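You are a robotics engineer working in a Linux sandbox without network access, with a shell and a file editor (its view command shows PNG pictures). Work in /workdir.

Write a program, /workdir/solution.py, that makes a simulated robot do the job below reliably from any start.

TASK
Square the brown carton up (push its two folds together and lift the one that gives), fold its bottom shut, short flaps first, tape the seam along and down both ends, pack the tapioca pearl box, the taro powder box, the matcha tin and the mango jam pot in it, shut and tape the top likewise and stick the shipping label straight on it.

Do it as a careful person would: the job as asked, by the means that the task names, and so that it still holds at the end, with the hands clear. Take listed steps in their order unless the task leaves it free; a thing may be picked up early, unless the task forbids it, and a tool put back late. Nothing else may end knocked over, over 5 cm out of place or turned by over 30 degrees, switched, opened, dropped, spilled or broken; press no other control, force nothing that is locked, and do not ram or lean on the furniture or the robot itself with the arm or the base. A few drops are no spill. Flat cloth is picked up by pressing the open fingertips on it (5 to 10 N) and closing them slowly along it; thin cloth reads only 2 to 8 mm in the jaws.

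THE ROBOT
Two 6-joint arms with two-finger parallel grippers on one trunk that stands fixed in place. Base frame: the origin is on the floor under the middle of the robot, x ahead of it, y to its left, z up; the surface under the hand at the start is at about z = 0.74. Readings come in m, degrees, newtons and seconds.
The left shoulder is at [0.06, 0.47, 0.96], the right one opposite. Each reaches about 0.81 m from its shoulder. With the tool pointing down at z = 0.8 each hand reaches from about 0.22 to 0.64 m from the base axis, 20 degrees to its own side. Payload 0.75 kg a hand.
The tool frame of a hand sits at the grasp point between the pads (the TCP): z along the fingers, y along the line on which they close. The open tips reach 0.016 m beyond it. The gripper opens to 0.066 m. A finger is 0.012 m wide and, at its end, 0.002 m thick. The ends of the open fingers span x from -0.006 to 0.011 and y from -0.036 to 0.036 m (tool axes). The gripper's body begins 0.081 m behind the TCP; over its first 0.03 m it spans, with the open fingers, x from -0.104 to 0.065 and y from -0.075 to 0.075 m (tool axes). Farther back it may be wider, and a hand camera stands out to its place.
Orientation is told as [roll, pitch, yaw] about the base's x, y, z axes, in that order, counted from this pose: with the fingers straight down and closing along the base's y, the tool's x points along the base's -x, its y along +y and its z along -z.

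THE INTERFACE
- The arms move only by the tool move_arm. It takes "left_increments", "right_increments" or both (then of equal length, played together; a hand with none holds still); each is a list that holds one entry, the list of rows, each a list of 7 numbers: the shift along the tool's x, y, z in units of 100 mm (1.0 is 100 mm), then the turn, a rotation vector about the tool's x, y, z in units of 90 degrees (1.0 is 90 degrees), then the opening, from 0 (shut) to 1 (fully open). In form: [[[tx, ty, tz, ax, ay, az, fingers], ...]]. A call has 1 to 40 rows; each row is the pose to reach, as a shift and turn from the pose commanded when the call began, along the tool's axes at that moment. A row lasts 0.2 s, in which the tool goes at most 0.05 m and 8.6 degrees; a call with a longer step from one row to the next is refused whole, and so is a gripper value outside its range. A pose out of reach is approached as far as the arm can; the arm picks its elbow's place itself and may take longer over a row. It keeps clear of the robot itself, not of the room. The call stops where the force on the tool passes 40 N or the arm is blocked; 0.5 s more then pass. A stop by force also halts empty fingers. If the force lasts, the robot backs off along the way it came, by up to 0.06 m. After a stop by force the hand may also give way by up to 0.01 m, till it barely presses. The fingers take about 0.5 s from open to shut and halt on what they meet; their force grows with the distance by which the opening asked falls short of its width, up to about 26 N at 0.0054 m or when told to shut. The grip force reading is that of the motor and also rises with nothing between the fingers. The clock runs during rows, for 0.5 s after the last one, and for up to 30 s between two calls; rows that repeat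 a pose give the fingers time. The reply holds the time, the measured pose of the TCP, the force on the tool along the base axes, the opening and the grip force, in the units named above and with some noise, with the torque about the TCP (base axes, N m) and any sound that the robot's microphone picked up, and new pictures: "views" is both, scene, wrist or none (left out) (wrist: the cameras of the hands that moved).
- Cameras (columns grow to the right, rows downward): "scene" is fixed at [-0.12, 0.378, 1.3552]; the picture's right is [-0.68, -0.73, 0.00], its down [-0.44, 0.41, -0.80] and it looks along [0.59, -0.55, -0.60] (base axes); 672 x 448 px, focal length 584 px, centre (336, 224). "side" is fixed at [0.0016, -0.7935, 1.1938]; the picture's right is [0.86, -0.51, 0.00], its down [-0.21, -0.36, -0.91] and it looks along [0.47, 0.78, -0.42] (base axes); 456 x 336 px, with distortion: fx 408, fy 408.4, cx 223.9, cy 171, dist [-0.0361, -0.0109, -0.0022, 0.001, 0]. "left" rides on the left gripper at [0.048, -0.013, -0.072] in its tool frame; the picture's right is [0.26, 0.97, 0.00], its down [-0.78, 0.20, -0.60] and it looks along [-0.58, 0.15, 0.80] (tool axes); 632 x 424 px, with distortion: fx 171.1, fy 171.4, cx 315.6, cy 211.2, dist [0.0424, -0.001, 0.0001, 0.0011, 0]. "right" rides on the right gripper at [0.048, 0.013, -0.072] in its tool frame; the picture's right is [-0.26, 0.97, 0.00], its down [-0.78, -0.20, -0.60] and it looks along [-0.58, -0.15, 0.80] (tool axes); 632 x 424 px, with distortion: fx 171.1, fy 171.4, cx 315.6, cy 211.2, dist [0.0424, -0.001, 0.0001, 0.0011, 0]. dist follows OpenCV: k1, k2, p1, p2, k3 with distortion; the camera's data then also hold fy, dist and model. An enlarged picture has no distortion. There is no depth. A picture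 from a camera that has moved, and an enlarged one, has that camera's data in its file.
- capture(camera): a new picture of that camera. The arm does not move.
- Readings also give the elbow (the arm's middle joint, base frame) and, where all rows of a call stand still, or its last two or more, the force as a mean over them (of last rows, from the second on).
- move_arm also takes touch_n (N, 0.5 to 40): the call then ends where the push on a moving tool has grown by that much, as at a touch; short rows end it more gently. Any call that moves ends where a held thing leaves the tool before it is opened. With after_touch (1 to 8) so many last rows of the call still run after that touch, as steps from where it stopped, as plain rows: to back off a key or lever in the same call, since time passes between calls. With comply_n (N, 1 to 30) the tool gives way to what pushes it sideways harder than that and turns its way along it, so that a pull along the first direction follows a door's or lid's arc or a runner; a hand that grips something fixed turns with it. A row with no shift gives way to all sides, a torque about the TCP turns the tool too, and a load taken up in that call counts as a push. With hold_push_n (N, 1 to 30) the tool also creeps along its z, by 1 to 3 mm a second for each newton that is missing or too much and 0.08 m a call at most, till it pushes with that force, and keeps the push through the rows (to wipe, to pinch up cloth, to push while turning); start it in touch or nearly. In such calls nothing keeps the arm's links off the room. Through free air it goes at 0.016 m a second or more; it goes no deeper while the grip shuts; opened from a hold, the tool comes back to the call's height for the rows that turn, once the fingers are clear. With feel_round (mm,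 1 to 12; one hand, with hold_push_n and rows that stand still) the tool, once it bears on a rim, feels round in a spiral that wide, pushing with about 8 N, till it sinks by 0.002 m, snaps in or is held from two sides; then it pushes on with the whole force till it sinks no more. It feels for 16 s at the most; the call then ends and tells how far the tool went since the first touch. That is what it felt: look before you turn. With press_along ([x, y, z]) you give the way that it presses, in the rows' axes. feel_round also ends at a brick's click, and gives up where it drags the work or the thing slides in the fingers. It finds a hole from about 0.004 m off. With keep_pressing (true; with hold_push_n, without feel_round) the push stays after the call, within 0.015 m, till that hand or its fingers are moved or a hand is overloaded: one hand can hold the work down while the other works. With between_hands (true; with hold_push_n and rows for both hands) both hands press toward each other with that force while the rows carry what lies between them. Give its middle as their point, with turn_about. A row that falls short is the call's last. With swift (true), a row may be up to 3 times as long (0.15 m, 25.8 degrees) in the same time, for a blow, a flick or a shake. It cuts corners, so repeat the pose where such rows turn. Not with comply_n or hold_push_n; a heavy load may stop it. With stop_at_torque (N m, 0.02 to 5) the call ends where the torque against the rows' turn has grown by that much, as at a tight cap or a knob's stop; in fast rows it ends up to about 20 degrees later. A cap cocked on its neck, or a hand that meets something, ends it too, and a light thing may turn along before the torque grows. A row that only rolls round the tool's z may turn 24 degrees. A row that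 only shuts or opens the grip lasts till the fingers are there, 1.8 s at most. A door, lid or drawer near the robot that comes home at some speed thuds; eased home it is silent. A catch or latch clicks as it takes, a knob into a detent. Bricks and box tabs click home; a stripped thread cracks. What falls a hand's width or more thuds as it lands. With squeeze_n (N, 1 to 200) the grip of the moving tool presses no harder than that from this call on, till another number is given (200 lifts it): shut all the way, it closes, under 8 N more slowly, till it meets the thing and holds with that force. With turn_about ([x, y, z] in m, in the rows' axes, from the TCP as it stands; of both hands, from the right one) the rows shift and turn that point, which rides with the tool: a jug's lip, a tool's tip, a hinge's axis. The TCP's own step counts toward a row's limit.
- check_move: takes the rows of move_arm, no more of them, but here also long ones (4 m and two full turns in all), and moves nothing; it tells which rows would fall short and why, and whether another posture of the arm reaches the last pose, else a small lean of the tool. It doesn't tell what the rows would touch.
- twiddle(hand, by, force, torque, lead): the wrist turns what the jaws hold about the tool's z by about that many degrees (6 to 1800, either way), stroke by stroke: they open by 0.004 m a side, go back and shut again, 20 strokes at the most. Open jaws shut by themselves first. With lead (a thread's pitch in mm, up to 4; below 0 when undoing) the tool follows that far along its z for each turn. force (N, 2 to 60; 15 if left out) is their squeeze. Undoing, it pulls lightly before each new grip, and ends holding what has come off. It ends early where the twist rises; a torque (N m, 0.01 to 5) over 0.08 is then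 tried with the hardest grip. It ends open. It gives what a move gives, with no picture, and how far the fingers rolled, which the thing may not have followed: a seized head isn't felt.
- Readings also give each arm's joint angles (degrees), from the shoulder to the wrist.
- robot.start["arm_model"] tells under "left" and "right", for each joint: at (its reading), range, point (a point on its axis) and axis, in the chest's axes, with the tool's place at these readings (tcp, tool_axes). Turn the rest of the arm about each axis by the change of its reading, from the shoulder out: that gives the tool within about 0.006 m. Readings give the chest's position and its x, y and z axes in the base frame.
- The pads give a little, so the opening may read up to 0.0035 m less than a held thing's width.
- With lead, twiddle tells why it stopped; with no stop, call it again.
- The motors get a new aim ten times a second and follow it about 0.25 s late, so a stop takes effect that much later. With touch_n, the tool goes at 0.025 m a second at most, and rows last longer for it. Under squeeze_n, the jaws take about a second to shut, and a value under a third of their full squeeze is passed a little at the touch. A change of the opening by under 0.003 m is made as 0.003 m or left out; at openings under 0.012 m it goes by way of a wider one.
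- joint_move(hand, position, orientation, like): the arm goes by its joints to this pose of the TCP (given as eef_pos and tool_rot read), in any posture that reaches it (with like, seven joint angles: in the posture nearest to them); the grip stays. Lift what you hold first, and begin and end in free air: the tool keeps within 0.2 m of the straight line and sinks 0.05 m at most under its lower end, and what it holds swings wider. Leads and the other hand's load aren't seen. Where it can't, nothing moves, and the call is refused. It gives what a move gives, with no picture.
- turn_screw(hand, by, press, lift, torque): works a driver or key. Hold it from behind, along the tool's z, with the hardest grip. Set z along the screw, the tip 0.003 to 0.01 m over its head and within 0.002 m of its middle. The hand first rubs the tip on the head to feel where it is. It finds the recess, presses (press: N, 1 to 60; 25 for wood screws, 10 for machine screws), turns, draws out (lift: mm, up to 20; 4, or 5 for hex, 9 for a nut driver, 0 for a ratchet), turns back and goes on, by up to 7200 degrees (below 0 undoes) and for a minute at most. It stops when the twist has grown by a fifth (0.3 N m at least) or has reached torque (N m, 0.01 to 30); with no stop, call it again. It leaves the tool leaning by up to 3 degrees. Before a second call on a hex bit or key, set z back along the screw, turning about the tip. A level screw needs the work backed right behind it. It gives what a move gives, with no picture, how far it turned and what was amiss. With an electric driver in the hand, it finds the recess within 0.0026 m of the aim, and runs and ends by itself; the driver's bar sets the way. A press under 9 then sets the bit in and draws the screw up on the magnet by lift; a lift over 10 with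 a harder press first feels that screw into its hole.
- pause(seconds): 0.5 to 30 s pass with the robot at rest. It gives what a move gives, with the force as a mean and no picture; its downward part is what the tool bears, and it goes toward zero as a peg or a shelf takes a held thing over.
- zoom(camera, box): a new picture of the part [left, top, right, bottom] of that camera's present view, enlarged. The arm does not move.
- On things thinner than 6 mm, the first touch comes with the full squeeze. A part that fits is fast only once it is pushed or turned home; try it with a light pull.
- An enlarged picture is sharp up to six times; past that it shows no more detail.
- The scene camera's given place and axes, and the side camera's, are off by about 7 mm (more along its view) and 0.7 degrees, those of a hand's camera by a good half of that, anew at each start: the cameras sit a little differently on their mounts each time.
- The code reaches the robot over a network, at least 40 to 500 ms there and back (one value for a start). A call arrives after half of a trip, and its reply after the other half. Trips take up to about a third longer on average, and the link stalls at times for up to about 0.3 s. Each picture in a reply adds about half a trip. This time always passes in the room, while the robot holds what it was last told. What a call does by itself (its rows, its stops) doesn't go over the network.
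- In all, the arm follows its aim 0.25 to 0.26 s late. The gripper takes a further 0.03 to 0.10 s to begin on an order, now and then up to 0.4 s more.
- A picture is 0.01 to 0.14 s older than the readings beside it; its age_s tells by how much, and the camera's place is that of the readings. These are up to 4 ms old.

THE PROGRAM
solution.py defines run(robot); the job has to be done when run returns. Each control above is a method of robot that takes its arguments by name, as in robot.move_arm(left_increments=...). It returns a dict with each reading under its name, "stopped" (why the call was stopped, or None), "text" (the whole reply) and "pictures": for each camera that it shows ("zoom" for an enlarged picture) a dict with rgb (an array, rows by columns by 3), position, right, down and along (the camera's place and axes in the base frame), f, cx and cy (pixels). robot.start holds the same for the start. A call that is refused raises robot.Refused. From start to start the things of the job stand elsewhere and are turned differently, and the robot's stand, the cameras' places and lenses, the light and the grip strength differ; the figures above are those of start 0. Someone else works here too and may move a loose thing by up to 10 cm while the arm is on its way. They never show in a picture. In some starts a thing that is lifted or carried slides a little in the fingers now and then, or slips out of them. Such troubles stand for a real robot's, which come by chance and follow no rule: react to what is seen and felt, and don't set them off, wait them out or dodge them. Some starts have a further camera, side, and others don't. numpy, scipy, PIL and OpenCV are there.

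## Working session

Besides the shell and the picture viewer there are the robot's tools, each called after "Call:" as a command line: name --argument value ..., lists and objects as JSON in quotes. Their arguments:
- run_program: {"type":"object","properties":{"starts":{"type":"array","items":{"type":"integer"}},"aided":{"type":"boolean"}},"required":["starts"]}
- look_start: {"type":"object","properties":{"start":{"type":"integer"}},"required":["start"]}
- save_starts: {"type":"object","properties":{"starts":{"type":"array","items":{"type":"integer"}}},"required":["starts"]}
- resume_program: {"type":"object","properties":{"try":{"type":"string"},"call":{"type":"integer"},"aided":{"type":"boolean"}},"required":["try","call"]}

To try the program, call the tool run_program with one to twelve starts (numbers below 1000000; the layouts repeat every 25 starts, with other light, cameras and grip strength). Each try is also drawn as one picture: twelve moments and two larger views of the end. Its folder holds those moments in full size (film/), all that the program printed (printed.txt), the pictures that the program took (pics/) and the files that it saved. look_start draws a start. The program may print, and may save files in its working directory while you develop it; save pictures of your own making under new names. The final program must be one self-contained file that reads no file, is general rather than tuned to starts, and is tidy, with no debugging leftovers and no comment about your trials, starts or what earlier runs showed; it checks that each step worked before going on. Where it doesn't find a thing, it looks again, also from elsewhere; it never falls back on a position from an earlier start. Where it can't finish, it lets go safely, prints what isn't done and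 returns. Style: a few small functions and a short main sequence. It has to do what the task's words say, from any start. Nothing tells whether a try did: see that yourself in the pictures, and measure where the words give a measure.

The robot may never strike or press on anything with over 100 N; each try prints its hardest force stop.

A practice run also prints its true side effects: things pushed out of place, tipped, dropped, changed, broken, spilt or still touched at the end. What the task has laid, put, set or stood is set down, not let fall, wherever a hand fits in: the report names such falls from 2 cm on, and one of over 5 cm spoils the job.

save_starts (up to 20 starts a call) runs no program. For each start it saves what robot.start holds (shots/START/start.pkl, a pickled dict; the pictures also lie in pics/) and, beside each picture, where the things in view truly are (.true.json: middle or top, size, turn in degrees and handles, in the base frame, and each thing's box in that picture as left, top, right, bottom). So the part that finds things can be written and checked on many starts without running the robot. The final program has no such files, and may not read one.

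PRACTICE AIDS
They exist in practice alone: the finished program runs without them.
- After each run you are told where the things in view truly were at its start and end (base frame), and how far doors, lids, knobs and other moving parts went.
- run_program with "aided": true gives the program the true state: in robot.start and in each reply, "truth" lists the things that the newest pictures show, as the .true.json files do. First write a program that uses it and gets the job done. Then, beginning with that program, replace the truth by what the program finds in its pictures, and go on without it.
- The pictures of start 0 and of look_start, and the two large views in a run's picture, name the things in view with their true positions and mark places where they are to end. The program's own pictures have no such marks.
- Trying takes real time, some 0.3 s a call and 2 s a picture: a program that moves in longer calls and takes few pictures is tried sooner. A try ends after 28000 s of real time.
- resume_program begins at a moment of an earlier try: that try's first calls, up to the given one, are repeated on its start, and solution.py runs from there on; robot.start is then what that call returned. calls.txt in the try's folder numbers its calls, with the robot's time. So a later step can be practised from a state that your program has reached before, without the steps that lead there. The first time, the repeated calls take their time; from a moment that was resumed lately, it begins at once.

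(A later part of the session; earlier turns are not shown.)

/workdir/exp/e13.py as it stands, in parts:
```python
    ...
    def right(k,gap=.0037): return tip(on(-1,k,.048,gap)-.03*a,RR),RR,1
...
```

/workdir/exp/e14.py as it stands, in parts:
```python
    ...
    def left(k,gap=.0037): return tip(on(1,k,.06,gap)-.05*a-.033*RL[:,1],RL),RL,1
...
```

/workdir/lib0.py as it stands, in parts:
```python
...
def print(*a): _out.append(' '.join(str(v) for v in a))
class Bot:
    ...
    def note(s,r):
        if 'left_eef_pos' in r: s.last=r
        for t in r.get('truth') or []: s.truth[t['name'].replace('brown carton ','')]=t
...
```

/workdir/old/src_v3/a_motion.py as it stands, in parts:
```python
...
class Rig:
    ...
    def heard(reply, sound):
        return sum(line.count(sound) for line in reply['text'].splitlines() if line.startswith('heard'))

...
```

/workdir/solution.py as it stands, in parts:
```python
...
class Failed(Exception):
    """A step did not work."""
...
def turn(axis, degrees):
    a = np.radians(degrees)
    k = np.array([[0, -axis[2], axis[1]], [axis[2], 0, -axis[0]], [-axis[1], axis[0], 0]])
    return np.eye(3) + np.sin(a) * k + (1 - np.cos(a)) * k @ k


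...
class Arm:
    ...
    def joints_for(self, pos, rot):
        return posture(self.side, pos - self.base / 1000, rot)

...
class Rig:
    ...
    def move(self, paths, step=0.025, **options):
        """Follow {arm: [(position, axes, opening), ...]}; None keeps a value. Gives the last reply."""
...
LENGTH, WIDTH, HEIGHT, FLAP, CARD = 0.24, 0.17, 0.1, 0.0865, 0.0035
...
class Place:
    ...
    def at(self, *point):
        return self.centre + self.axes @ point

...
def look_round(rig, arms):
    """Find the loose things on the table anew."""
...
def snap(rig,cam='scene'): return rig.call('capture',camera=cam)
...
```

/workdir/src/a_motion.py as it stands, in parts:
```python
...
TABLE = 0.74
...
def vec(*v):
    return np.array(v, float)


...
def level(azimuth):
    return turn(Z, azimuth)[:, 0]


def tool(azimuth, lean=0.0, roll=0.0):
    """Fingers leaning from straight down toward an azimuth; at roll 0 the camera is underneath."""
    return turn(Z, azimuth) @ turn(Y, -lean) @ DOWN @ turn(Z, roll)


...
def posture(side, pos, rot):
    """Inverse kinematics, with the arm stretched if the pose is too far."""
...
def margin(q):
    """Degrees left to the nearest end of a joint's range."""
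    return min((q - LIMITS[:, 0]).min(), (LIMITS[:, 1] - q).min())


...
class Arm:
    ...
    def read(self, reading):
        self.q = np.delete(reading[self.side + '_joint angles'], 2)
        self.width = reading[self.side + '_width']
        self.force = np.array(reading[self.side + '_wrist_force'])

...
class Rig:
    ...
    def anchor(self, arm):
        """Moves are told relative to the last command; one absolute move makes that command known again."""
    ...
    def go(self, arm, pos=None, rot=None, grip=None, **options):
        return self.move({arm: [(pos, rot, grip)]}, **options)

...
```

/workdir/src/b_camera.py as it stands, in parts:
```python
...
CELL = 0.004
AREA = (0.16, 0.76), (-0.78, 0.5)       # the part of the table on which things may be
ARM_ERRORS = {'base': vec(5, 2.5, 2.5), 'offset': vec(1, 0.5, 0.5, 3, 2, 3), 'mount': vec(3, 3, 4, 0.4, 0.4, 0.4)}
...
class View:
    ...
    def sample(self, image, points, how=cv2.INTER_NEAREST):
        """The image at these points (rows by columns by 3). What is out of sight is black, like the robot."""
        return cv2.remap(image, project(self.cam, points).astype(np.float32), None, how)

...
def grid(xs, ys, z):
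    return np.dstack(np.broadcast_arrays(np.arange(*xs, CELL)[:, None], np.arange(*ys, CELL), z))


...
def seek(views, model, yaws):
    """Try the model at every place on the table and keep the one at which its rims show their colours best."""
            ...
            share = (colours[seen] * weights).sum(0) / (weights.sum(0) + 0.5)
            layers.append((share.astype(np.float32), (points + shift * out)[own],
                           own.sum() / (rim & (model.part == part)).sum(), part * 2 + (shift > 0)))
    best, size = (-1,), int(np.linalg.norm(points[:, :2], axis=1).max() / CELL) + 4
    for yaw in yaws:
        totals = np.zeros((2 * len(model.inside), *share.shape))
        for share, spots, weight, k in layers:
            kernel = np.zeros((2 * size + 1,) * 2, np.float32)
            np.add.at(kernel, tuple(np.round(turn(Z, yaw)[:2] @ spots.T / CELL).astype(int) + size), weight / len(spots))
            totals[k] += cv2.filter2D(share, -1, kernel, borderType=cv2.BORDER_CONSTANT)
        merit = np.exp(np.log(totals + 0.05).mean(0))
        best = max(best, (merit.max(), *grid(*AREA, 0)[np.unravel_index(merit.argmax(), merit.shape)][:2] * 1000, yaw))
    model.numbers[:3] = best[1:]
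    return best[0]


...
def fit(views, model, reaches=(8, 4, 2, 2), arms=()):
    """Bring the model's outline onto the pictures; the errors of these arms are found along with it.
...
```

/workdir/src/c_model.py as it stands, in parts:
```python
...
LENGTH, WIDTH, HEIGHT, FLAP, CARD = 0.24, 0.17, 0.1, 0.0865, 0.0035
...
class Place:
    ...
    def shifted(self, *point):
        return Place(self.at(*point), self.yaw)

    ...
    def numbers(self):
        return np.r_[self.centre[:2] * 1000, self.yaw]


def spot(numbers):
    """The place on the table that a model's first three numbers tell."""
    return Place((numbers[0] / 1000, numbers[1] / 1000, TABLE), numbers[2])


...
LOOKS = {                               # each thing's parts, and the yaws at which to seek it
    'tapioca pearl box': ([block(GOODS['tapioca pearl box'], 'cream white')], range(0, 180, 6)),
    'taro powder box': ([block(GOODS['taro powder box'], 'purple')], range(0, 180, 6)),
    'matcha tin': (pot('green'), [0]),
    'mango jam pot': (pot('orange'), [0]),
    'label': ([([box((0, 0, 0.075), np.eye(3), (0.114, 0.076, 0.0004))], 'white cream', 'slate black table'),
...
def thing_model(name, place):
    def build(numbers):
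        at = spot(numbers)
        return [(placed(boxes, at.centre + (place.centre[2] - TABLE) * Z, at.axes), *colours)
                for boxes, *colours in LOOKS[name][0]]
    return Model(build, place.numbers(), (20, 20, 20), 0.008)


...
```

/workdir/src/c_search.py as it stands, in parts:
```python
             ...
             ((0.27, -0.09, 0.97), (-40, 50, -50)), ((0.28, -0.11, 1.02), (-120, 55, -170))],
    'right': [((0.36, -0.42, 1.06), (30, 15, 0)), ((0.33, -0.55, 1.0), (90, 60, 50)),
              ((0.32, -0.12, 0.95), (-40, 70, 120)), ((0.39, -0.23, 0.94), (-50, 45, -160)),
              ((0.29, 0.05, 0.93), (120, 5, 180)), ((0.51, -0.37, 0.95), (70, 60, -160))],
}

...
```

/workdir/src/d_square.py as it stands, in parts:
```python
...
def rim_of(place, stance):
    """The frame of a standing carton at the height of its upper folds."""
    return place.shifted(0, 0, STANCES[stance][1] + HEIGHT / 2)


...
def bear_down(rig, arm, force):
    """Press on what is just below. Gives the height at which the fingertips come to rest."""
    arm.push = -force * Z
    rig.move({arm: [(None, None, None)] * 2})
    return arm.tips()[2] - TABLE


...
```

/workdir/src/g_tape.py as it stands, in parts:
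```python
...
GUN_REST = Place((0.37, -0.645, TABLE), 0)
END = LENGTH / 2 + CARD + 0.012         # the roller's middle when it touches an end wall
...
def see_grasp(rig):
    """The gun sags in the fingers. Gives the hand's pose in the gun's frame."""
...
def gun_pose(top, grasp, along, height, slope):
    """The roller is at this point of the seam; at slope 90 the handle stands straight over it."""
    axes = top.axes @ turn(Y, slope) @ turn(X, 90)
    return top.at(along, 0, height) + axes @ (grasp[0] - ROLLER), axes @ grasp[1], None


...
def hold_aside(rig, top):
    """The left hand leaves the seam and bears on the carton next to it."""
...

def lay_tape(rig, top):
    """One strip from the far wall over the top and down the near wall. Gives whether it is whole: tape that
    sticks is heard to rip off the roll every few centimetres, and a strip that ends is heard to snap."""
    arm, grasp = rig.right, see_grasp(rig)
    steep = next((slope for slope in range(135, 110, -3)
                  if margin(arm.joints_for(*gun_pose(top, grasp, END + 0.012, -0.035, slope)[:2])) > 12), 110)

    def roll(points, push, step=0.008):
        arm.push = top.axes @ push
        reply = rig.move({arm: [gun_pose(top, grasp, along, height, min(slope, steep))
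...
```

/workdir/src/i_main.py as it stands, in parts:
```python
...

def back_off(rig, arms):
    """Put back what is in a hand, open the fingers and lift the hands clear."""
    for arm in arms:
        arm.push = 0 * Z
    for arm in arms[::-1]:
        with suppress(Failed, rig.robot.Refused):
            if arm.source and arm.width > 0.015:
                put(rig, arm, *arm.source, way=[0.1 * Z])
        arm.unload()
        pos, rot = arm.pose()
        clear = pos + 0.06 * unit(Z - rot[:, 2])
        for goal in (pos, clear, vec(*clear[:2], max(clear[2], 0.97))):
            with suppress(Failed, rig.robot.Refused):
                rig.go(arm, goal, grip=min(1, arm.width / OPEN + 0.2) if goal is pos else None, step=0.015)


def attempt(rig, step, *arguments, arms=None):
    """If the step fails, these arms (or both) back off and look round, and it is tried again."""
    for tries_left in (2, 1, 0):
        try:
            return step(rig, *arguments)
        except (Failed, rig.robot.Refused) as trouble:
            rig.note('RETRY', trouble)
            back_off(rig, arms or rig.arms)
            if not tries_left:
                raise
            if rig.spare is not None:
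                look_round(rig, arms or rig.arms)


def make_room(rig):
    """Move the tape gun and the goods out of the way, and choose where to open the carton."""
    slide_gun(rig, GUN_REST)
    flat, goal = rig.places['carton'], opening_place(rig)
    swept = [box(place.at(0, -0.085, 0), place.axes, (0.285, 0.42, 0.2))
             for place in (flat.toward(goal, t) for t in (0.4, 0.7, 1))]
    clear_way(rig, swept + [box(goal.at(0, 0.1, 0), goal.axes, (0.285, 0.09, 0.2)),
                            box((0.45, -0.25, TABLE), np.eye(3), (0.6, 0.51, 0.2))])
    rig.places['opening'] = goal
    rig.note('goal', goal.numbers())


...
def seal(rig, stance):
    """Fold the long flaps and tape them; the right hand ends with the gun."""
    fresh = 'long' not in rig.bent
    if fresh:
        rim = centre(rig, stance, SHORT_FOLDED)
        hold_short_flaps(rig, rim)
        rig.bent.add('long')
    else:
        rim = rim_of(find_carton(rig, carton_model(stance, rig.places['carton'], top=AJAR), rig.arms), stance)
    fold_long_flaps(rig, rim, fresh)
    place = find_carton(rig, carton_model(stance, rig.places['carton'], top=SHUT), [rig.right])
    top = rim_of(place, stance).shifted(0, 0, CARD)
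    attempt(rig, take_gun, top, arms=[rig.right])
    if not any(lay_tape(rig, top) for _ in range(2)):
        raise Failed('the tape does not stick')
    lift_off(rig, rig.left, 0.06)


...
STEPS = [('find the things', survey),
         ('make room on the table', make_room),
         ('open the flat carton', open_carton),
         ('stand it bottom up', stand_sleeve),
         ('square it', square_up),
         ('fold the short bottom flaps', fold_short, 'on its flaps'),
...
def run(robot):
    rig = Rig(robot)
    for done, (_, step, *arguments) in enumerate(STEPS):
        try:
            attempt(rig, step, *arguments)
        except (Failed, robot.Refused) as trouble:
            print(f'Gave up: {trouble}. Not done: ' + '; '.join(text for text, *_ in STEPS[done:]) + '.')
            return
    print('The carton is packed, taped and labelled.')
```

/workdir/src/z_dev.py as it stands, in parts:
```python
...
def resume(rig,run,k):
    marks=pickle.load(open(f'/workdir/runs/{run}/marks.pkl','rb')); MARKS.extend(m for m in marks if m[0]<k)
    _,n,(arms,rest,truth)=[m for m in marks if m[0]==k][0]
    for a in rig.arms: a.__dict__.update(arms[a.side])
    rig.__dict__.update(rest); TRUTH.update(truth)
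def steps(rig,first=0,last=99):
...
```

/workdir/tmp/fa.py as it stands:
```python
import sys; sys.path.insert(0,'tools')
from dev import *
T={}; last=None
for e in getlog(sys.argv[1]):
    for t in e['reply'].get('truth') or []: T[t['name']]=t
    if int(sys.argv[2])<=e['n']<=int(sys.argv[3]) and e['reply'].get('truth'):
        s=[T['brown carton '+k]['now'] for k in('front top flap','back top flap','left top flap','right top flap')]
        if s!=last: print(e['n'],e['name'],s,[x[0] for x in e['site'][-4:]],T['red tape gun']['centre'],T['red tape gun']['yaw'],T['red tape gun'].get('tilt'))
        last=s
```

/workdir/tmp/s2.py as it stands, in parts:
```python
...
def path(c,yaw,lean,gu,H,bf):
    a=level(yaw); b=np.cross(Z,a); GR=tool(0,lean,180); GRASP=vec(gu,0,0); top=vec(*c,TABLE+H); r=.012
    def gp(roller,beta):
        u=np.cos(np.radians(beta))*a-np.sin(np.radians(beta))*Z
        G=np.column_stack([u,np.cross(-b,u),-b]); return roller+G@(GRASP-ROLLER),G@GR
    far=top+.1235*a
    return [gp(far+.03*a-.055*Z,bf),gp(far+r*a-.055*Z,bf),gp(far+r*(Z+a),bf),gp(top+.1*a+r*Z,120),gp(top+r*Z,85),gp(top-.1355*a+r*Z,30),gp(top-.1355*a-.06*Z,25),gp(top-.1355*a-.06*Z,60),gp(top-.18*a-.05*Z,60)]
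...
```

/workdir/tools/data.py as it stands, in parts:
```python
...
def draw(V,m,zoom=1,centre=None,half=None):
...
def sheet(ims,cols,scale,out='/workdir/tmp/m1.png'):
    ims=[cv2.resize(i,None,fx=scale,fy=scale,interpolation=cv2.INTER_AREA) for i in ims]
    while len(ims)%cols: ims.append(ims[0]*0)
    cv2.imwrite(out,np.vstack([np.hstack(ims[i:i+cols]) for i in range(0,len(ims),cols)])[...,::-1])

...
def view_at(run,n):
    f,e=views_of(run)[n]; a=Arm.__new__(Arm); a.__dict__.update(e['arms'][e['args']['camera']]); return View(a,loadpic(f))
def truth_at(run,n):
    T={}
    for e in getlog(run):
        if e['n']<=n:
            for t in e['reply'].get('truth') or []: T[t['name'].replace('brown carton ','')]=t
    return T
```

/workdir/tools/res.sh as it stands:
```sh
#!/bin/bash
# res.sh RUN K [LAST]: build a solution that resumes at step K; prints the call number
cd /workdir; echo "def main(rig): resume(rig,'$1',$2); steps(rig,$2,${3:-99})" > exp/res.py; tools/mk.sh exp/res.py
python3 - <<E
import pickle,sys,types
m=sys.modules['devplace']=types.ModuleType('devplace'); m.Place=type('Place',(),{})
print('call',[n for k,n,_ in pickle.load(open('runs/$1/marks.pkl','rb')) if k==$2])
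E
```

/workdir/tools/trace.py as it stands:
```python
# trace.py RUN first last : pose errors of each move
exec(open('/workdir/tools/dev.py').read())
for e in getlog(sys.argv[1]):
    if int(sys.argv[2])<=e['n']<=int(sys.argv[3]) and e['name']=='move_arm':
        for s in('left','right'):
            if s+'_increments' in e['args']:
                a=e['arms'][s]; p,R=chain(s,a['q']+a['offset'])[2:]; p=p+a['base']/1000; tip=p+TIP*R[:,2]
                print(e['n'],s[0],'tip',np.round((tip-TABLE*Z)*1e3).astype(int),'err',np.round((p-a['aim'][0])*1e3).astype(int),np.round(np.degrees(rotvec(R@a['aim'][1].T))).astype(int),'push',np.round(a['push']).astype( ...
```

```bash
cd /workdir && cat > tmp/gs.py <<'E'
exec(open('/workdir/tools/data.py').read())
run='106_start102'
V=[view_at(run,n) for n in (570,573,576,580)]
t=truth_at(run,580)['red tape gun']; tr=vec(*(vec(*t['handles'][0])+.0054*level(t['yaw']))[:2]*1e3,t['yaw']); print('true',tr)
for sel in ([0],[1],[2],[3],[0,1,2],[0,1,2,3]):
    vs=[V[i] for i in sel]
    m=thing_model('tape gun',GUN_REST); me=seek(vs,m,LOOKS['tape gun'][1]); n0=m.numbers.copy(); fit(vs,m,(16,8,4,2,2)); 
    m2=thing_model('tape gun',spot(tr)); fit(vs,m2,(16,8,4,2,2))
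    print(sel,round(me,2),n0,m.numbers.round(),round(m.share,2),m.doubt.round(1),'| from truth',m2.numbers.round(),round(m2.share,2),m2.doubt.round(1))
m2=thing_model('tape gun',spot(tr)); fit(V,m2,(16,8,4,2,2))
sheet(draw(V,m2),2,1)
E
python3 tmp/gs.py
```

```text
true [ 355.629 -737.219   31.   ]
[0] 0.37 [ 492. -528. -120.] [ 492. -528. -120.] 0.62 [11.5  4.   5.5] | from truth [ 359. -735.   31.] 0.85 [2.4 2.5 1.6]
[1] 0.17 [ 368. -512.  -36.] [ 368. -512.  -36.] 0.0 [20. 20. 20.] | from truth [ 358. -734.   30.] 0.97 [10.4 11.1  6.7]
[2] 0.21 [ 604. -284.  -56.] [ 601. -281.  -54.] 0.04 [11.6 13.6  7.8] | from truth [ 356. -737.   31.] 0.0 [20. 20. 20.]
[3] 0.49 [ 476. -524. -112.] [ 489. -527. -118.] 0.38 [8.7 2.5 4.1] | from truth [ 359. -736.   31.] 0.52 [0.4 0.4 0.3]
[0, 1, 2] 0.4 [ 492. -528. -120.] [ 494. -529. -121.] 0.35 [10.4  3.6  5. ] | from truth [ 359. -735.   30.] 0.9 [2.3 2.5 1.5]
[0, 1, 2, 3] 0.52 [ 476. -524. -112.] [ 479. -525. -114.] 0.37 [6.2 1.5 2.8] | from truth [ 359. -736.   31.] 0.55 [0.4 0.4 0.3]
```

View /workdir/tmp/m1.png

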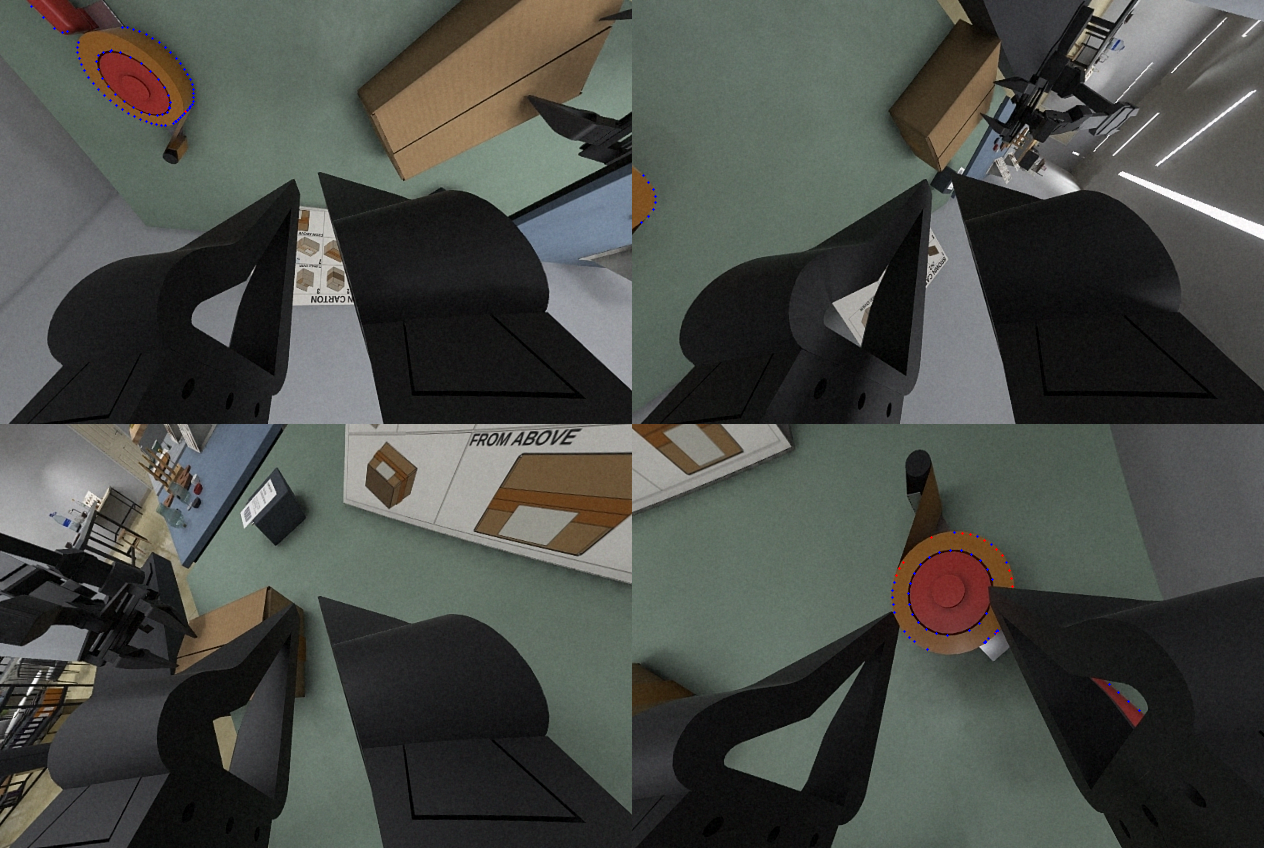

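```bash
cd /workdir && cat > tmp/edge2.py <<'E'
exec(open('/workdir/tools/data.py').read())
ims=[]
for run,ns in (('106_start102',(570,580)),('106_start113',(700,710))):
  for n in ns:
    v=view_at(run,n); g=grid((0.1,0.9),(-1.1,-0.3),TABLE); im=v.sample(v.cam['rgb'],g)[::-1,::-1].copy(); im=cv2.resize(im,None,fx=2,fy=2)
    for y in np.arange(-1.1,-.3,.1): cv2.line(im,(int((-0.3-y)/CELL*2),0),(int((-0.3-y)/CELL*2),400),(255,255,0),1)
    ims.append(im)
sheet(ims,4,0.8)
E
python3 tmp/edge2.py
```

```text
(no output)
```

View /workdir/tmp/m1.png

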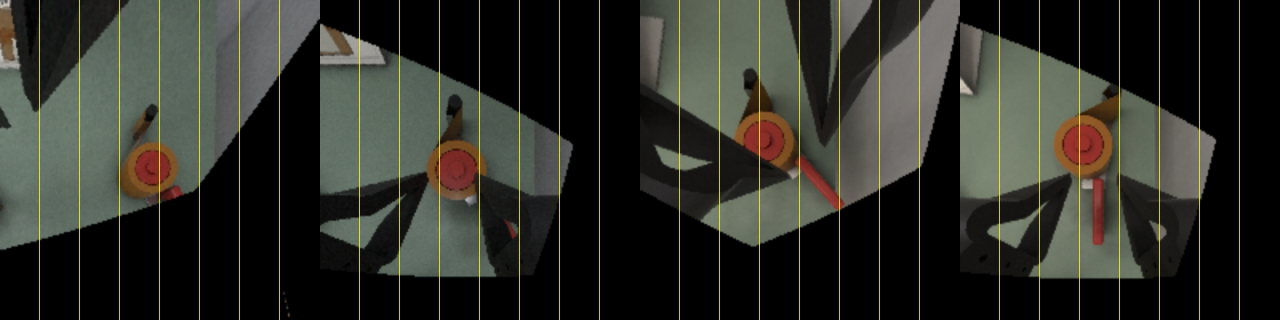

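```bash
cd /workdir && python3 - <<'E'
p='src/c_search.py'; s=open(p).read()
s=s.replace("""    'right': [((0.36, -0.42, 1.06), (30, 15, 0)), ((0.33, -0.55, 1.0), (90, 60, 50)),
              ((0.32, -0.12, 0.95), (-40, 70, 120)), ((0.39, -0.23, 0.94), (-50, 45, -160)),
              ((0.29, 0.05, 0.93), (120, 5, 180)), ((0.51, -0.37, 0.95), (70, 60, -160))],
""","""    'right': [((0.36, -0.42, 1.06), (30, 15, 0)), ((0.36, -0.62, 1.04), (0, -5, 0)),
              ((0.33, -0.55, 1.0), (90, 60, 50)), ((0.32, -0.12, 0.95), (-40, 70, 120)),
              ((0.39, -0.23, 0.94), (-50, 45, -160)), ((0.29, 0.05, 0.93), (120, 5, 180)),
              ((0.51, -0.37, 0.95), (70, 60, -160))],
""")
open(p,'w').write(s)
p='src/b_camera.py'; s=open(p).read()
s=s.replace("AREA = (0.16, 0.76), (-0.78, 0.5) ","AREA = (0.16, 0.76), (-0.82, 0.5) ")
open(p,'w').write(s)
p='src/i_main.py'; s=open(p).read()
s=s.replace("""    top = rim_of(place, stance).shifted(0, 0, CARD)
    attempt(rig, take_gun, top, arms=[rig.right])
""","""    top, astride = rim_of(place, stance).shifted(0, 0, CARD), rig.left.aim
    attempt(rig, take_gun, top, arms=[rig.right])
    if rig.left.lost:                   # a stop slackens both arms
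        rig.anchor(rig.left)
        rig.go(rig.left, *astride, step=0.005)
        bear_down(rig, rig.left, 18)
""")
open(p,'w').write(s)
E
python3 - <<'E'
import sys; sys.path.insert(0,'/workdir/tools')
from dev import *
q=posture('right',vec(.36,-.62,1.04),tool(0,-5,0)); print(q,margin(q))
E
sed -i 's/^    rig.__dict__.update(rest); TRUTH.update(truth)$/    rig.__dict__.update(rest); TRUTH.update(truth)\n    if rig.spare is not None and rig.spare.shape!=grid(*AREA,0).shape[:2]: rig.spare=np.pad(rig.spare,((0,0),(grid(*AREA,0).shape[1]-rig.spare.shape[1],0)))/' src/z_dev.py
tools/res.sh 106_start102 16 17
```

```text
[-25.295  -1.54   95.845  -2.134  90.217 -25.218] 35.783102106445014
call [519]
```

Call:
resume_program --try "106_start102" --call 519 --aided true

```text
start 102: the program ran to its end; ended at 1422 s after 122 calls; force stops 0; side effects: none; picture: runs/107_start102/film.png
truly, at the start (base frame, m): brown carton middle [0.365, -0.142, 0.742], turned -70.0 degrees; tapioca pearl box middle [0.346, 0.15, 0.76], turned 42.0 degrees; brown carton inside top [0.323, -0.158, 0.828], turned -70.0 degrees; taro powder box middle [0.224, 0.114, 0.758], turned -103.0 degrees; matcha tin middle [0.457, 0.06, 0.76], turned -95.0 degrees; mango jam pot middle [0.294, 0.315, 0.76], turned 16.0 degrees; shipping label middle [0.582, 0.11, 0.815], turned -108.0 degrees; brown carton left wall middle [0.353, -0.109, 0.749], turned to 2.0 degrees (shut 90.0, open 0.0); brown carton left bottom flap middle [0.268, -0.141, 0.749], turned to 0.0 degrees (shut 90.0, open 0.0); brown carton front bottom flap middle [0.277, -0.175, 0.742], turned to 0.0 degrees (shut 90.0, open 0.0); brown carton left top flap middle [0.437, -0.078, 0.749],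 turned to 0.0 degrees (shut 90.0, open 0.0); brown carton front top flap middle [0.453, -0.109, 0.742], turned to 0.0 degrees (shut 90.0, open 0.0); brown carton back wall middle [0.424, -0.301, 0.752], turned to 178.0 degrees (shut 90.0, open 0.0); brown carton back bottom flap middle [0.336, -0.334, 0.752], turned to 0.0 degrees (shut 90.0, open 0.0); brown carton back top flap middle [0.512, -0.269, 0.752], turned to 0.0 degrees (shut 90.0, open 0.0); brown carton right bottom flap middle [0.352, -0.366, 0.745], turned to -0.0 degrees (shut 90.0, open 0.0)
truly, at the end (base frame, m): brown carton middle [0.38, -0.099, 0.792], turned -37.0 degrees; tapioca pearl box middle [0.396, -0.17, 0.767], turned -38.0 degrees; brown carton inside top [0.329, -0.169, 0.748], turned -37.0 degrees; taro powder box middle [0.347, -0.234, 0.765], turned 144.0 degrees; matcha tin middle [0.307, -0.093, 0.768], turned 32.0 degrees; mango jam pot middle [0.257, -0.164, 0.768], turned -148.0 degrees; shipping label middle [0.582, 0.11, 0.815], turned -108.0 degrees; brown carton front top flap middle [0.355, -0.134, 0.843], turned to 90.3 degrees (shut 90.0, open 0.0); red tape gun middle [0.451, -0.547, 0.769], turned 2.0 degrees; brown carton left top flap middle [0.265, -0.122, 0.839], turned to 90.0 degrees (shut 90.0, open 0.0); brown carton right top flap middle [0.392, -0.215, 0.839], turned to 90.0 degrees (shut 90.0, open 0.0); brown carton back top flap middle [0.302, -0.203, 0.843], turned to 90.1 degrees (shut 90.0, open 0.0); brown carton front bottom flap middle [0.355, -0.134, 0.742], turned to 90.0 degrees (shut 90.0, open 0.0); brown carton left wall middle [0.23, -0.096, 0.792], turned to 90.4 degrees (shut 90.0, open 0.0); brown carton right wall middle [0.426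, -0.241, 0.792], turned to 90.4 degrees (shut 90.0, open 0.0); brown carton left bottom flap middle [0.265, -0.122, 0.745], turned to 89.7 degrees (shut 90.0, open 0.0)
truly, parts that move: brown carton left wall turns from 90 (shut) to 0 (open) degrees: 2 at the start, 2 to 135 on the way, 90.4 at the end; brown carton left bottom flap turns from 90 (shut) to 0 (open) degrees: 0 at the start, -1.1 to 138.9 on the way, 89.7 at the end; brown carton front bottom flap turns from 90 (shut) to 0 (open) degrees: 0 at the start, -7.4 to 90.4 on the way, 90 at the end; brown carton left top flap turns from 90 (shut) to 0 (open) degrees: 0 at the start, 0 to 125.4 on the way, 90 at the end; brown carton front top flap turns from 90 (shut) to 0 (open) degrees: 0 at the start, -6.4 to 90.3 on the way, 90.3 at the end; brown carton back wall turns from 90 (shut) to 0 (open) degrees: 178 at the start, 45 to 178 on the way, 89.6 at the end; brown carton back bottom flap turns from 90 (shut) to 0 (open) degrees: 0 at the start, -4 to 90.4 on the way, 90 at the end; brown carton back top flap turns from 90 (shut) to 0 (open) degrees: 0 at the start, -6.1 to 90.3 on the way, 90.1 at the end
```

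```bash
cd /workdir && cat runs/107_start102/out.txt | cut -c1-160; python3 tmp/fa.py 107_start102 550 660 | tail -8; python3 tools/trace.py 107_start102 596 612 | grep ' l '; cat src/h_label.py
```

```text
== 16 seal at call 519
[525] carton 336 -167 -38 91 sh 0.95 e 7 1 -1 ltf=76 rtf=76 
[553] astride 2.0
[557] carton 335 -169 -36 89 sh 0.94 e 7 0 1  
[560] tape g 376 -646 0 sh 0.65 e 6 0 0  
[563] STOP stopped in row 10 (right hand): the held thing left the tool; the commanded pose is now the measured one < attempt seal attempt take_gun move
[563] RETRY an arm was stopped
[583] tape g 331 -645 -11 sh 0.76 e 6 2 -1  
[590] tape g 373 -647 0 sh 0.74 e 6 2 -1  
[593] tape g 371 -648 1 sh 0.74 e 5 1 0  
[598] grasp [ -3.5   0.8  -2.   -0.1 -13.4  -0.7] share 0.72
[604] grasp [ -1.1   0.7  -4.1   0.1 -13.7  -0.5] share 0.49
[622] TEXT heard: snap
== 17 return_gun at call 623
[631] tape g 373 -646 -1 sh 0.70 e 5 0 0  
[634] tape g 374 -644 -1 sh 0.79 e 6 2 -1  
[641] tape g 371 -565 1 sh 0.75 e 8 2 -1  
== end at call 641
598 capture [83.1, 84.7, 89.5, 89.5] ['attempt', 'take_gun', 'see_grasp', 'look'] [0.456, -0.631, 0.879] 1.0 14
599 move_arm [82.9, 84.5, 89.5, 89.5] ['attempt', 'take_gun', 'travel', 'move'] [0.518, -0.31, 1.024] 149.0 89
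600 joint_move [84.0, 85.4, 89.5, 89.5] ['steps', 'attempt', 'seal', 'anchor'] [0.518, -0.31, 1.024] 150.0 89
601 move_arm [84.8, 85.3, 89.5, 89.5] ['attempt', 'seal', 'go', 'move'] [0.518, -0.31, 1.024] 150.0 89
602 move_arm [90.3, 90.3, 90.0, 89.5] ['attempt', 'seal', 'bear_down', 'move'] [0.518, -0.31, 1.024] 150.0 89
612 move_arm [90.3, 90.3, 90.0, 90.0] ['lay_tape', 'near_half', 'hold_aside', 'move'] [0.365, -0.197, 1.0] -58.0 89
613 move_arm [90.3, 90.2, 90.0, 90.0] ['lay_tape', 'near_half', 'hold_aside', 'move'] [0.364, -0.198, 1.0] -57.0 89
618 move_arm [90.3, 90.1, 90.0, 90.0] ['lay_tape', 'near_half', 'roll', 'move'] [0.153, -0.042, 0.952] -38.0 89
601 l tip [ 279 -122  115] err [ 3 -2  8] [-1  0  0] push [0 0 0] F [-1  4  7] w 66.1
602 l tip [ 278 -121  110] err [ 2 -1  3] [0 0 0] push [  0   0 -18] F [ 2 -4 17] w 66.1
612 l tip [338 -38 135] err [ 3  2 -3] [0 0 0] push [0 0 0] F [ 3 -4 -2] w 66.1


# ---------------------------------------------------------------- the label

LABEL = 0.114, 0.076
LABEL_HEIGHT = 0.075
LABEL_END = vec(0.009 - LABEL[0] / 2, 0, 0)
PEEL = (-0.045, 0, 0.015), (0, 0, 0.002), (-0.02, 0, 0.012), (-0.07, 0, 0.04), (-0.1, 0, 0.13)
LAY = ((0.02, 0, 0.1), (0.022, 0, 0.065), (0.009, 0, 0.045), (0.002, 0, 0.022), (0, 0, 0.005),
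       (0, 0, 0.008), (-0.03, 0, 0.01), (-0.06, 0, 0.06))


def label_poses(label, offsets, azimuth, lean):
    """The left hand's poses at the label's near end."""
    return [label.pose(LABEL_END + offset, tool(azimuth, lean, 90)) for offset in offsets]


def label_model(place):
    def build(n):
        at = spot(n)
        return [([box((*at.centre[:2], place.centre[2]), at.axes, (*LABEL, 0.0004))], 'white cream',
                 'card orange slate black table')]
    return Model(build, place.numbers(), (20, 20, 10), 0.008)


def take_label(rig, poses):
    """Pinch the end that stands out over the feeder and draw the label off."""
    arm = rig.left
    rig.travel(arm, *poses[0][:2], 0.45)
    rig.move({arm: poses[1:2]}, step=0.008)
    rig.go(arm, grip=0)
    rig.move({arm: poses[2:]}, step=0.012)
    arm.load = [(0, y, z, 0.045) for y, z in ((0, 0.04), (0.03, 0.085), (-0.03, 0.085))]


def lay_label(rig, goal, poses):
    """The far end, which droops, lands first. The right hand holds the label down while the left lets go."""
    left, right = rig.arms

    def press(along, across, height, grip=0):
        return goal.pose(vec(along, across, height), tool(90, 20), grip)

    rig.travel(left, *poses[0])
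    rig.move({left: poses[1:5]}, step=0.006)
    left.load = []
    rig.travel(right, *press(0.02, 0, 0.05))
    rig.move({right: [press(0.02, 0, 0.001)]}, step=0.008)
    bear_down(rig, right, 7)
    rig.go(left, poses[5][0], grip=0.15)
    rig.move({left: poses[6:]}, step=0.006)
    rig.travel(left, vec(0.3, 0.2, 1.0), tool(-60, 20), 1)
    dabs = [press(along, across, height, 0.85) for across in (0.02, -0.02) for along in (0.021, 0.007, -0.007, -0.021)
            for height in (0.025, 0, -0.001, 0, 0.025)]
    rig.move({right: [press(0.02, 0, 0.025)] + dabs}, step=0.012)
    right.push = 0 * Z
    rig.go(right, right.aim[0] + 0.1 * Z, grip=1)
```

```bash
cd /workdir && grep -n "rig.note\|model.found" src/[a-y]_*.py | cut -c1-150; awk 'length>120{print FILENAME": "FNR": "length}' src/[a-y]_*.py; python3 -c "import pyflakes" ; python3 - <<'E'
import ast,glob,re,collections
src=''.join(open(f).read() for f in sorted(glob.glob('/workdir/src/[a-y]_*.py')))
src='\n'.join(l for l in src.split('\n') if 'rig.note(' not in l and 'model.found' not in l)
t=ast.parse(src)
names=collections.Counter(re.findall(r'[A-Za-z_]\w*',src))
for n in ast.walk(t):
    if isinstance(n,(ast.FunctionDef,ast.ClassDef)) and names[n.name]<2 and not n.name.startswith('__'): print('unused def',n.name)
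    if isinstance(n,ast.FunctionDef):
        st=collections.Counter(); ld=collections.Counter()
        for m in ast.walk(n):
            if isinstance(m,ast.Name): (st if isinstance(m.ctx,ast.Store) else ld)[m.id]+=1
        for a in n.args.args:
            if a.arg not in ld and a.arg!='self': print('unused arg',n.name,a.arg)
        for k in st:
            if k not in ld and k!='_': print('unused local',n.name,k)
        if n.end_lineno-n.lineno>28: print('long',n.name,n.end_lineno-n.lineno)
for n in t.body:
    if isinstance(n,ast.Assign):
        for m in ast.walk(n.targets[0]):
            if isinstance(m,ast.Name) and names[m.id]<2: print('unused const',m.id)
    if isinstance(n,(ast.Import,ast.ImportFrom)):
        for a in n.names:
            if names[(a.asname or a.name)]<2: print('unused import',a.name)
for a in set(re.findall(r'self\.(\w+)',src)):
    if names[a]<2: print('unused attr',a)
E
```

```text
src/b_camera.py:209:    model.found = marks, planes
src/c_search.py:56:    rig.note('agrees', model)
src/c_search.py:126:        rig.note('flat', flat)
src/d_square.py:106:        rig.note('in', (flat.axes.T @ (rig.left.tips() - flat.at(-HEIGHT / 2 - FLAP, 0.045, table)) * 1e3).round(1), round(table *
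src/e_flaps.py:28:        rig.note('trail', round(arm.trail() * 1e3, 1))
src/e_flaps.py:114:    rig.note('astride', round(height * 1e3, 1))
src/f_goods.py:150:            rig.note('inside', model)
src/g_tape.py:71:    rig.note('grasp', model)
src/i_main.py:27:            rig.note('RETRY', trouble)
src/i_main.py:44:    rig.note('goal', goal.numbers())
src/i_main.py:137:    rig.note('azimuth', azimuth)
src/b_camera.py: 141: 121
src/d_square.py: 106: 139
long seek 29
long outline 29
long fit 30
long fold_short_flap 34
long fold_long_flaps 30
long lay_tape 50
unused def runTraceback (most recent call last):
  File "<string>", line 1, in <module>
    import pyflakes
ModuleNotFoundError: No module named 'pyflakes'
```

```bash
cd /workdir && python3 - <<'E'
p='src/g_tape.py'; s=open(p).read()
old=s[s.index("def lay_tape"):]
new='''class Strip:
    """A strip of tape, laid part by part. Each part gives whether it has stuck: tape that sticks is heard to rip
    off the roll every few centimetres, and a strip that ends is heard to snap."""

    def __init__(self, rig, top):
        self.rig, self.top, self.grasp = rig, top, see_grasp(rig)
        self.steepest = next((slope for slope in range(135, 110, -3) if margin(
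            rig.right.joints_for(*gun_pose(top, self.grasp, END + 0.012, -0.035, slope)[:2])) > 12), 110)

    def roll(self, points, push=0 * X, step=0.008):
        """Lead the roller through these points. Gives what was heard."""
        self.rig.right.push = self.top.axes @ push
        poses = [gun_pose(self.top, self.grasp, along, height, min(slope, self.steepest))
                 for along, height, slope in points]
        reply = self.rig.move({self.rig.right: poses}, step=step)
        return ''.join(line for line in reply['text'].splitlines() if line.startswith('heard'))

    def sticks(self, *legs):
        sounds = ''.join(self.roll(*leg) for leg in legs)
        return sounds.count('rip') >= 3 and 'snap' not in sounds

    def far_wall(self):
        self.roll([(END + 0.025, 0.05, 100), (END + 0.025, -0.02, 120)], step=0.025)
        for push in (4.5, 6, 7):
            self.roll([(END + 0.012, -0.035, 135)], step=0.025)
            self.roll([(END - 0.002, -0.034, 135)], (1 - push) * X, 0.004)
            if 'rip' in self.roll([(END - 0.002, 0, 135)], Z - push * X):
                return True
        return False

    def far_half(self):
        return self.sticks(([(END - 0.001, 0.012, 130), (END - 0.005, 0.03, 125), (END - 0.018, 0.028, 120)], Z - 2 * X),
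                           ([(END - 0.02, 0.012, 120)], -2 * X - 6 * Z),
                           ([(0.07, 0.012, 100), (0.01, 0.012, 85)], -1.5 * X - 6 * Z))

    def near_half(self):
        hold_aside(self.rig, self.top)
        return self.sticks(([(-0.06, 0.012, 65), (-0.105, 0.012, 45), (-0.125, 0.012, 35)], -0.5 * X - 5 * Z),
                           ([(-0.142, 0.008, 30)], -Z),
                           ([(-0.142, -0.006, 30), (-0.13, -0.006, 30)], 0 * X),
                           ([(0.008 - END, -0.006, 30)], 5 * X))

    def near_wall(self):
        for push in (5, 6.5, 8):
            self.roll([(0.008 - END, -0.006, 30)], push * X)
            if 'rip' in self.roll([(0.008 - END, -0.039, 30)], push * X - Z):
                return True
        return False

    def cut_off(self):
        arm = self.rig.right
        along, height, _ = self.top.axes.T @ (arm.aim[0] + arm.aim[1] @ arm.point - self.top.centre)
        if along < -LENGTH / 2:
            self.roll([(-END - 0.025, height, 40)])
            self.roll([(-END - 0.04, 0.05, 45), (-END - 0.025, 0.12, 58)], step=0.015)
        else:
            self.roll([(along + 0.02, 0.05, 100)])


def lay_tape(rig, top):
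    """One strip from the far wall over the top and down the near wall; a second one if that is not whole."""
    for _ in range(2):
        strip = Strip(rig, top)
        whole = strip.far_wall() and strip.far_half() and strip.near_half() and strip.near_wall()
        strip.cut_off()
        if whole:
            return
    raise Failed('the tape does not stick')
'''
s=s.replace(old,new); open(p,'w').write(s)
p='src/i_main.py'; s=open(p).read()
s=s.replace("""    if not any(lay_tape(rig, top) for _ in range(2)):
        raise Failed('the tape does not stick')
""","""    lay_tape(rig, top)
""")
old=s[s.index("def attempt"):s.index("def make_room")]
new='''def attempt(rig, step, *arguments, arms=None):
    """If the step fails, these arms (or both) back off and look round, and it is tried again."""
    for tries in range(TRIES):
        try:
            if tries and rig.spare is not None:
                look_round(rig, arms or rig.arms)
            return step(rig, *arguments)
        except Exception as trouble:
            rig.note('RETRY', repr(trouble))
            back_off(rig, arms or rig.arms)
            if tries == TRIES - 1:
                raise
            print(f'Trying again: {trouble}.')


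'''
s=s.replace(old,new)
s=s.replace("""the job

def back_off""","""the job

TRIES = 4


def back_off""")
s=s.replace("except (Failed, robot.Refused) as trouble:","except Exception as trouble:")
open(p,'w').write(s)
p='src/b_camera.py'; s=open(p).read()
s=s.replace("""            np.add.at(kernel, tuple(np.round(turn(Z, yaw)[:2] @ spots.T / CELL).astype(int) + size), weight / len(spots))
""","""            taps = np.round(turn(Z, yaw)[:2] @ spots.T / CELL).astype(int) + size
            np.add.at(kernel, tuple(taps), weight / len(spots))
""")
open(p,'w').write(s)
E
cat > src/_head.txt <<'E'
"""Squares, tapes, packs, seals and labels a carton with two arms.

The hand cameras find each thing by fitting the outline of its model to the pictures. The arms are soft, so forces
are made by aiming past what the tool touches. The job is the list STEPS at the end of the file.
"""
E
cat > tools/final.sh <<'E'
#!/bin/bash
# builds the tidy solution.py
cd /workdir; cat src/_head.txt src/[a-y]_*.py | grep -v 'rig\.note(\|model\.found' > solution.py; python3 -m py_compile solution.py
awk 'length>120{print "long line "FNR": "length}' solution.py; wc -l solution.py
E
chmod +x tools/final.sh; tools/final.sh; grep -n "def far_half" -A4 solution.py
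```

```text
long line 1522: 121
1788 solution.py
1521:    def far_half(self):
1522-        return self.sticks(([(END - 0.001, 0.012, 130), (END - 0.005, 0.03, 125), (END - 0.018, 0.028, 120)], Z - 2 * X),
1523-                           ([(END - 0.02, 0.012, 120)], -2 * X - 6 * Z),
1524-                           ([(0.07, 0.012, 100), (0.01, 0.012, 85)], -1.5 * X - 6 * Z))
1525-
```

```bash
cd /workdir && python3 - <<'E'
p='src/g_tape.py'; s=open(p).read()
s=s.replace("""        return self.sticks(([(END - 0.001, 0.012, 130), (END - 0.005, 0.03, 125), (END - 0.018, 0.028, 120)], Z - 2 * X),
                           ([(END - 0.02, 0.012, 120)], -2 * X - 6 * Z),""","""        round_the_edge = (END - 0.001, 0.012, 130), (END - 0.005, 0.03, 125), (END - 0.018, 0.028, 120)
        return self.sticks((round_the_edge, Z - 2 * X),
                           ([(END - 0.02, 0.012, 120)], -2 * X - 6 * Z),""")
open(p,'w').write(s)
E
tools/final.sh; cp solution.py old/final_v1.py
```

```text
1789 solution.py
```

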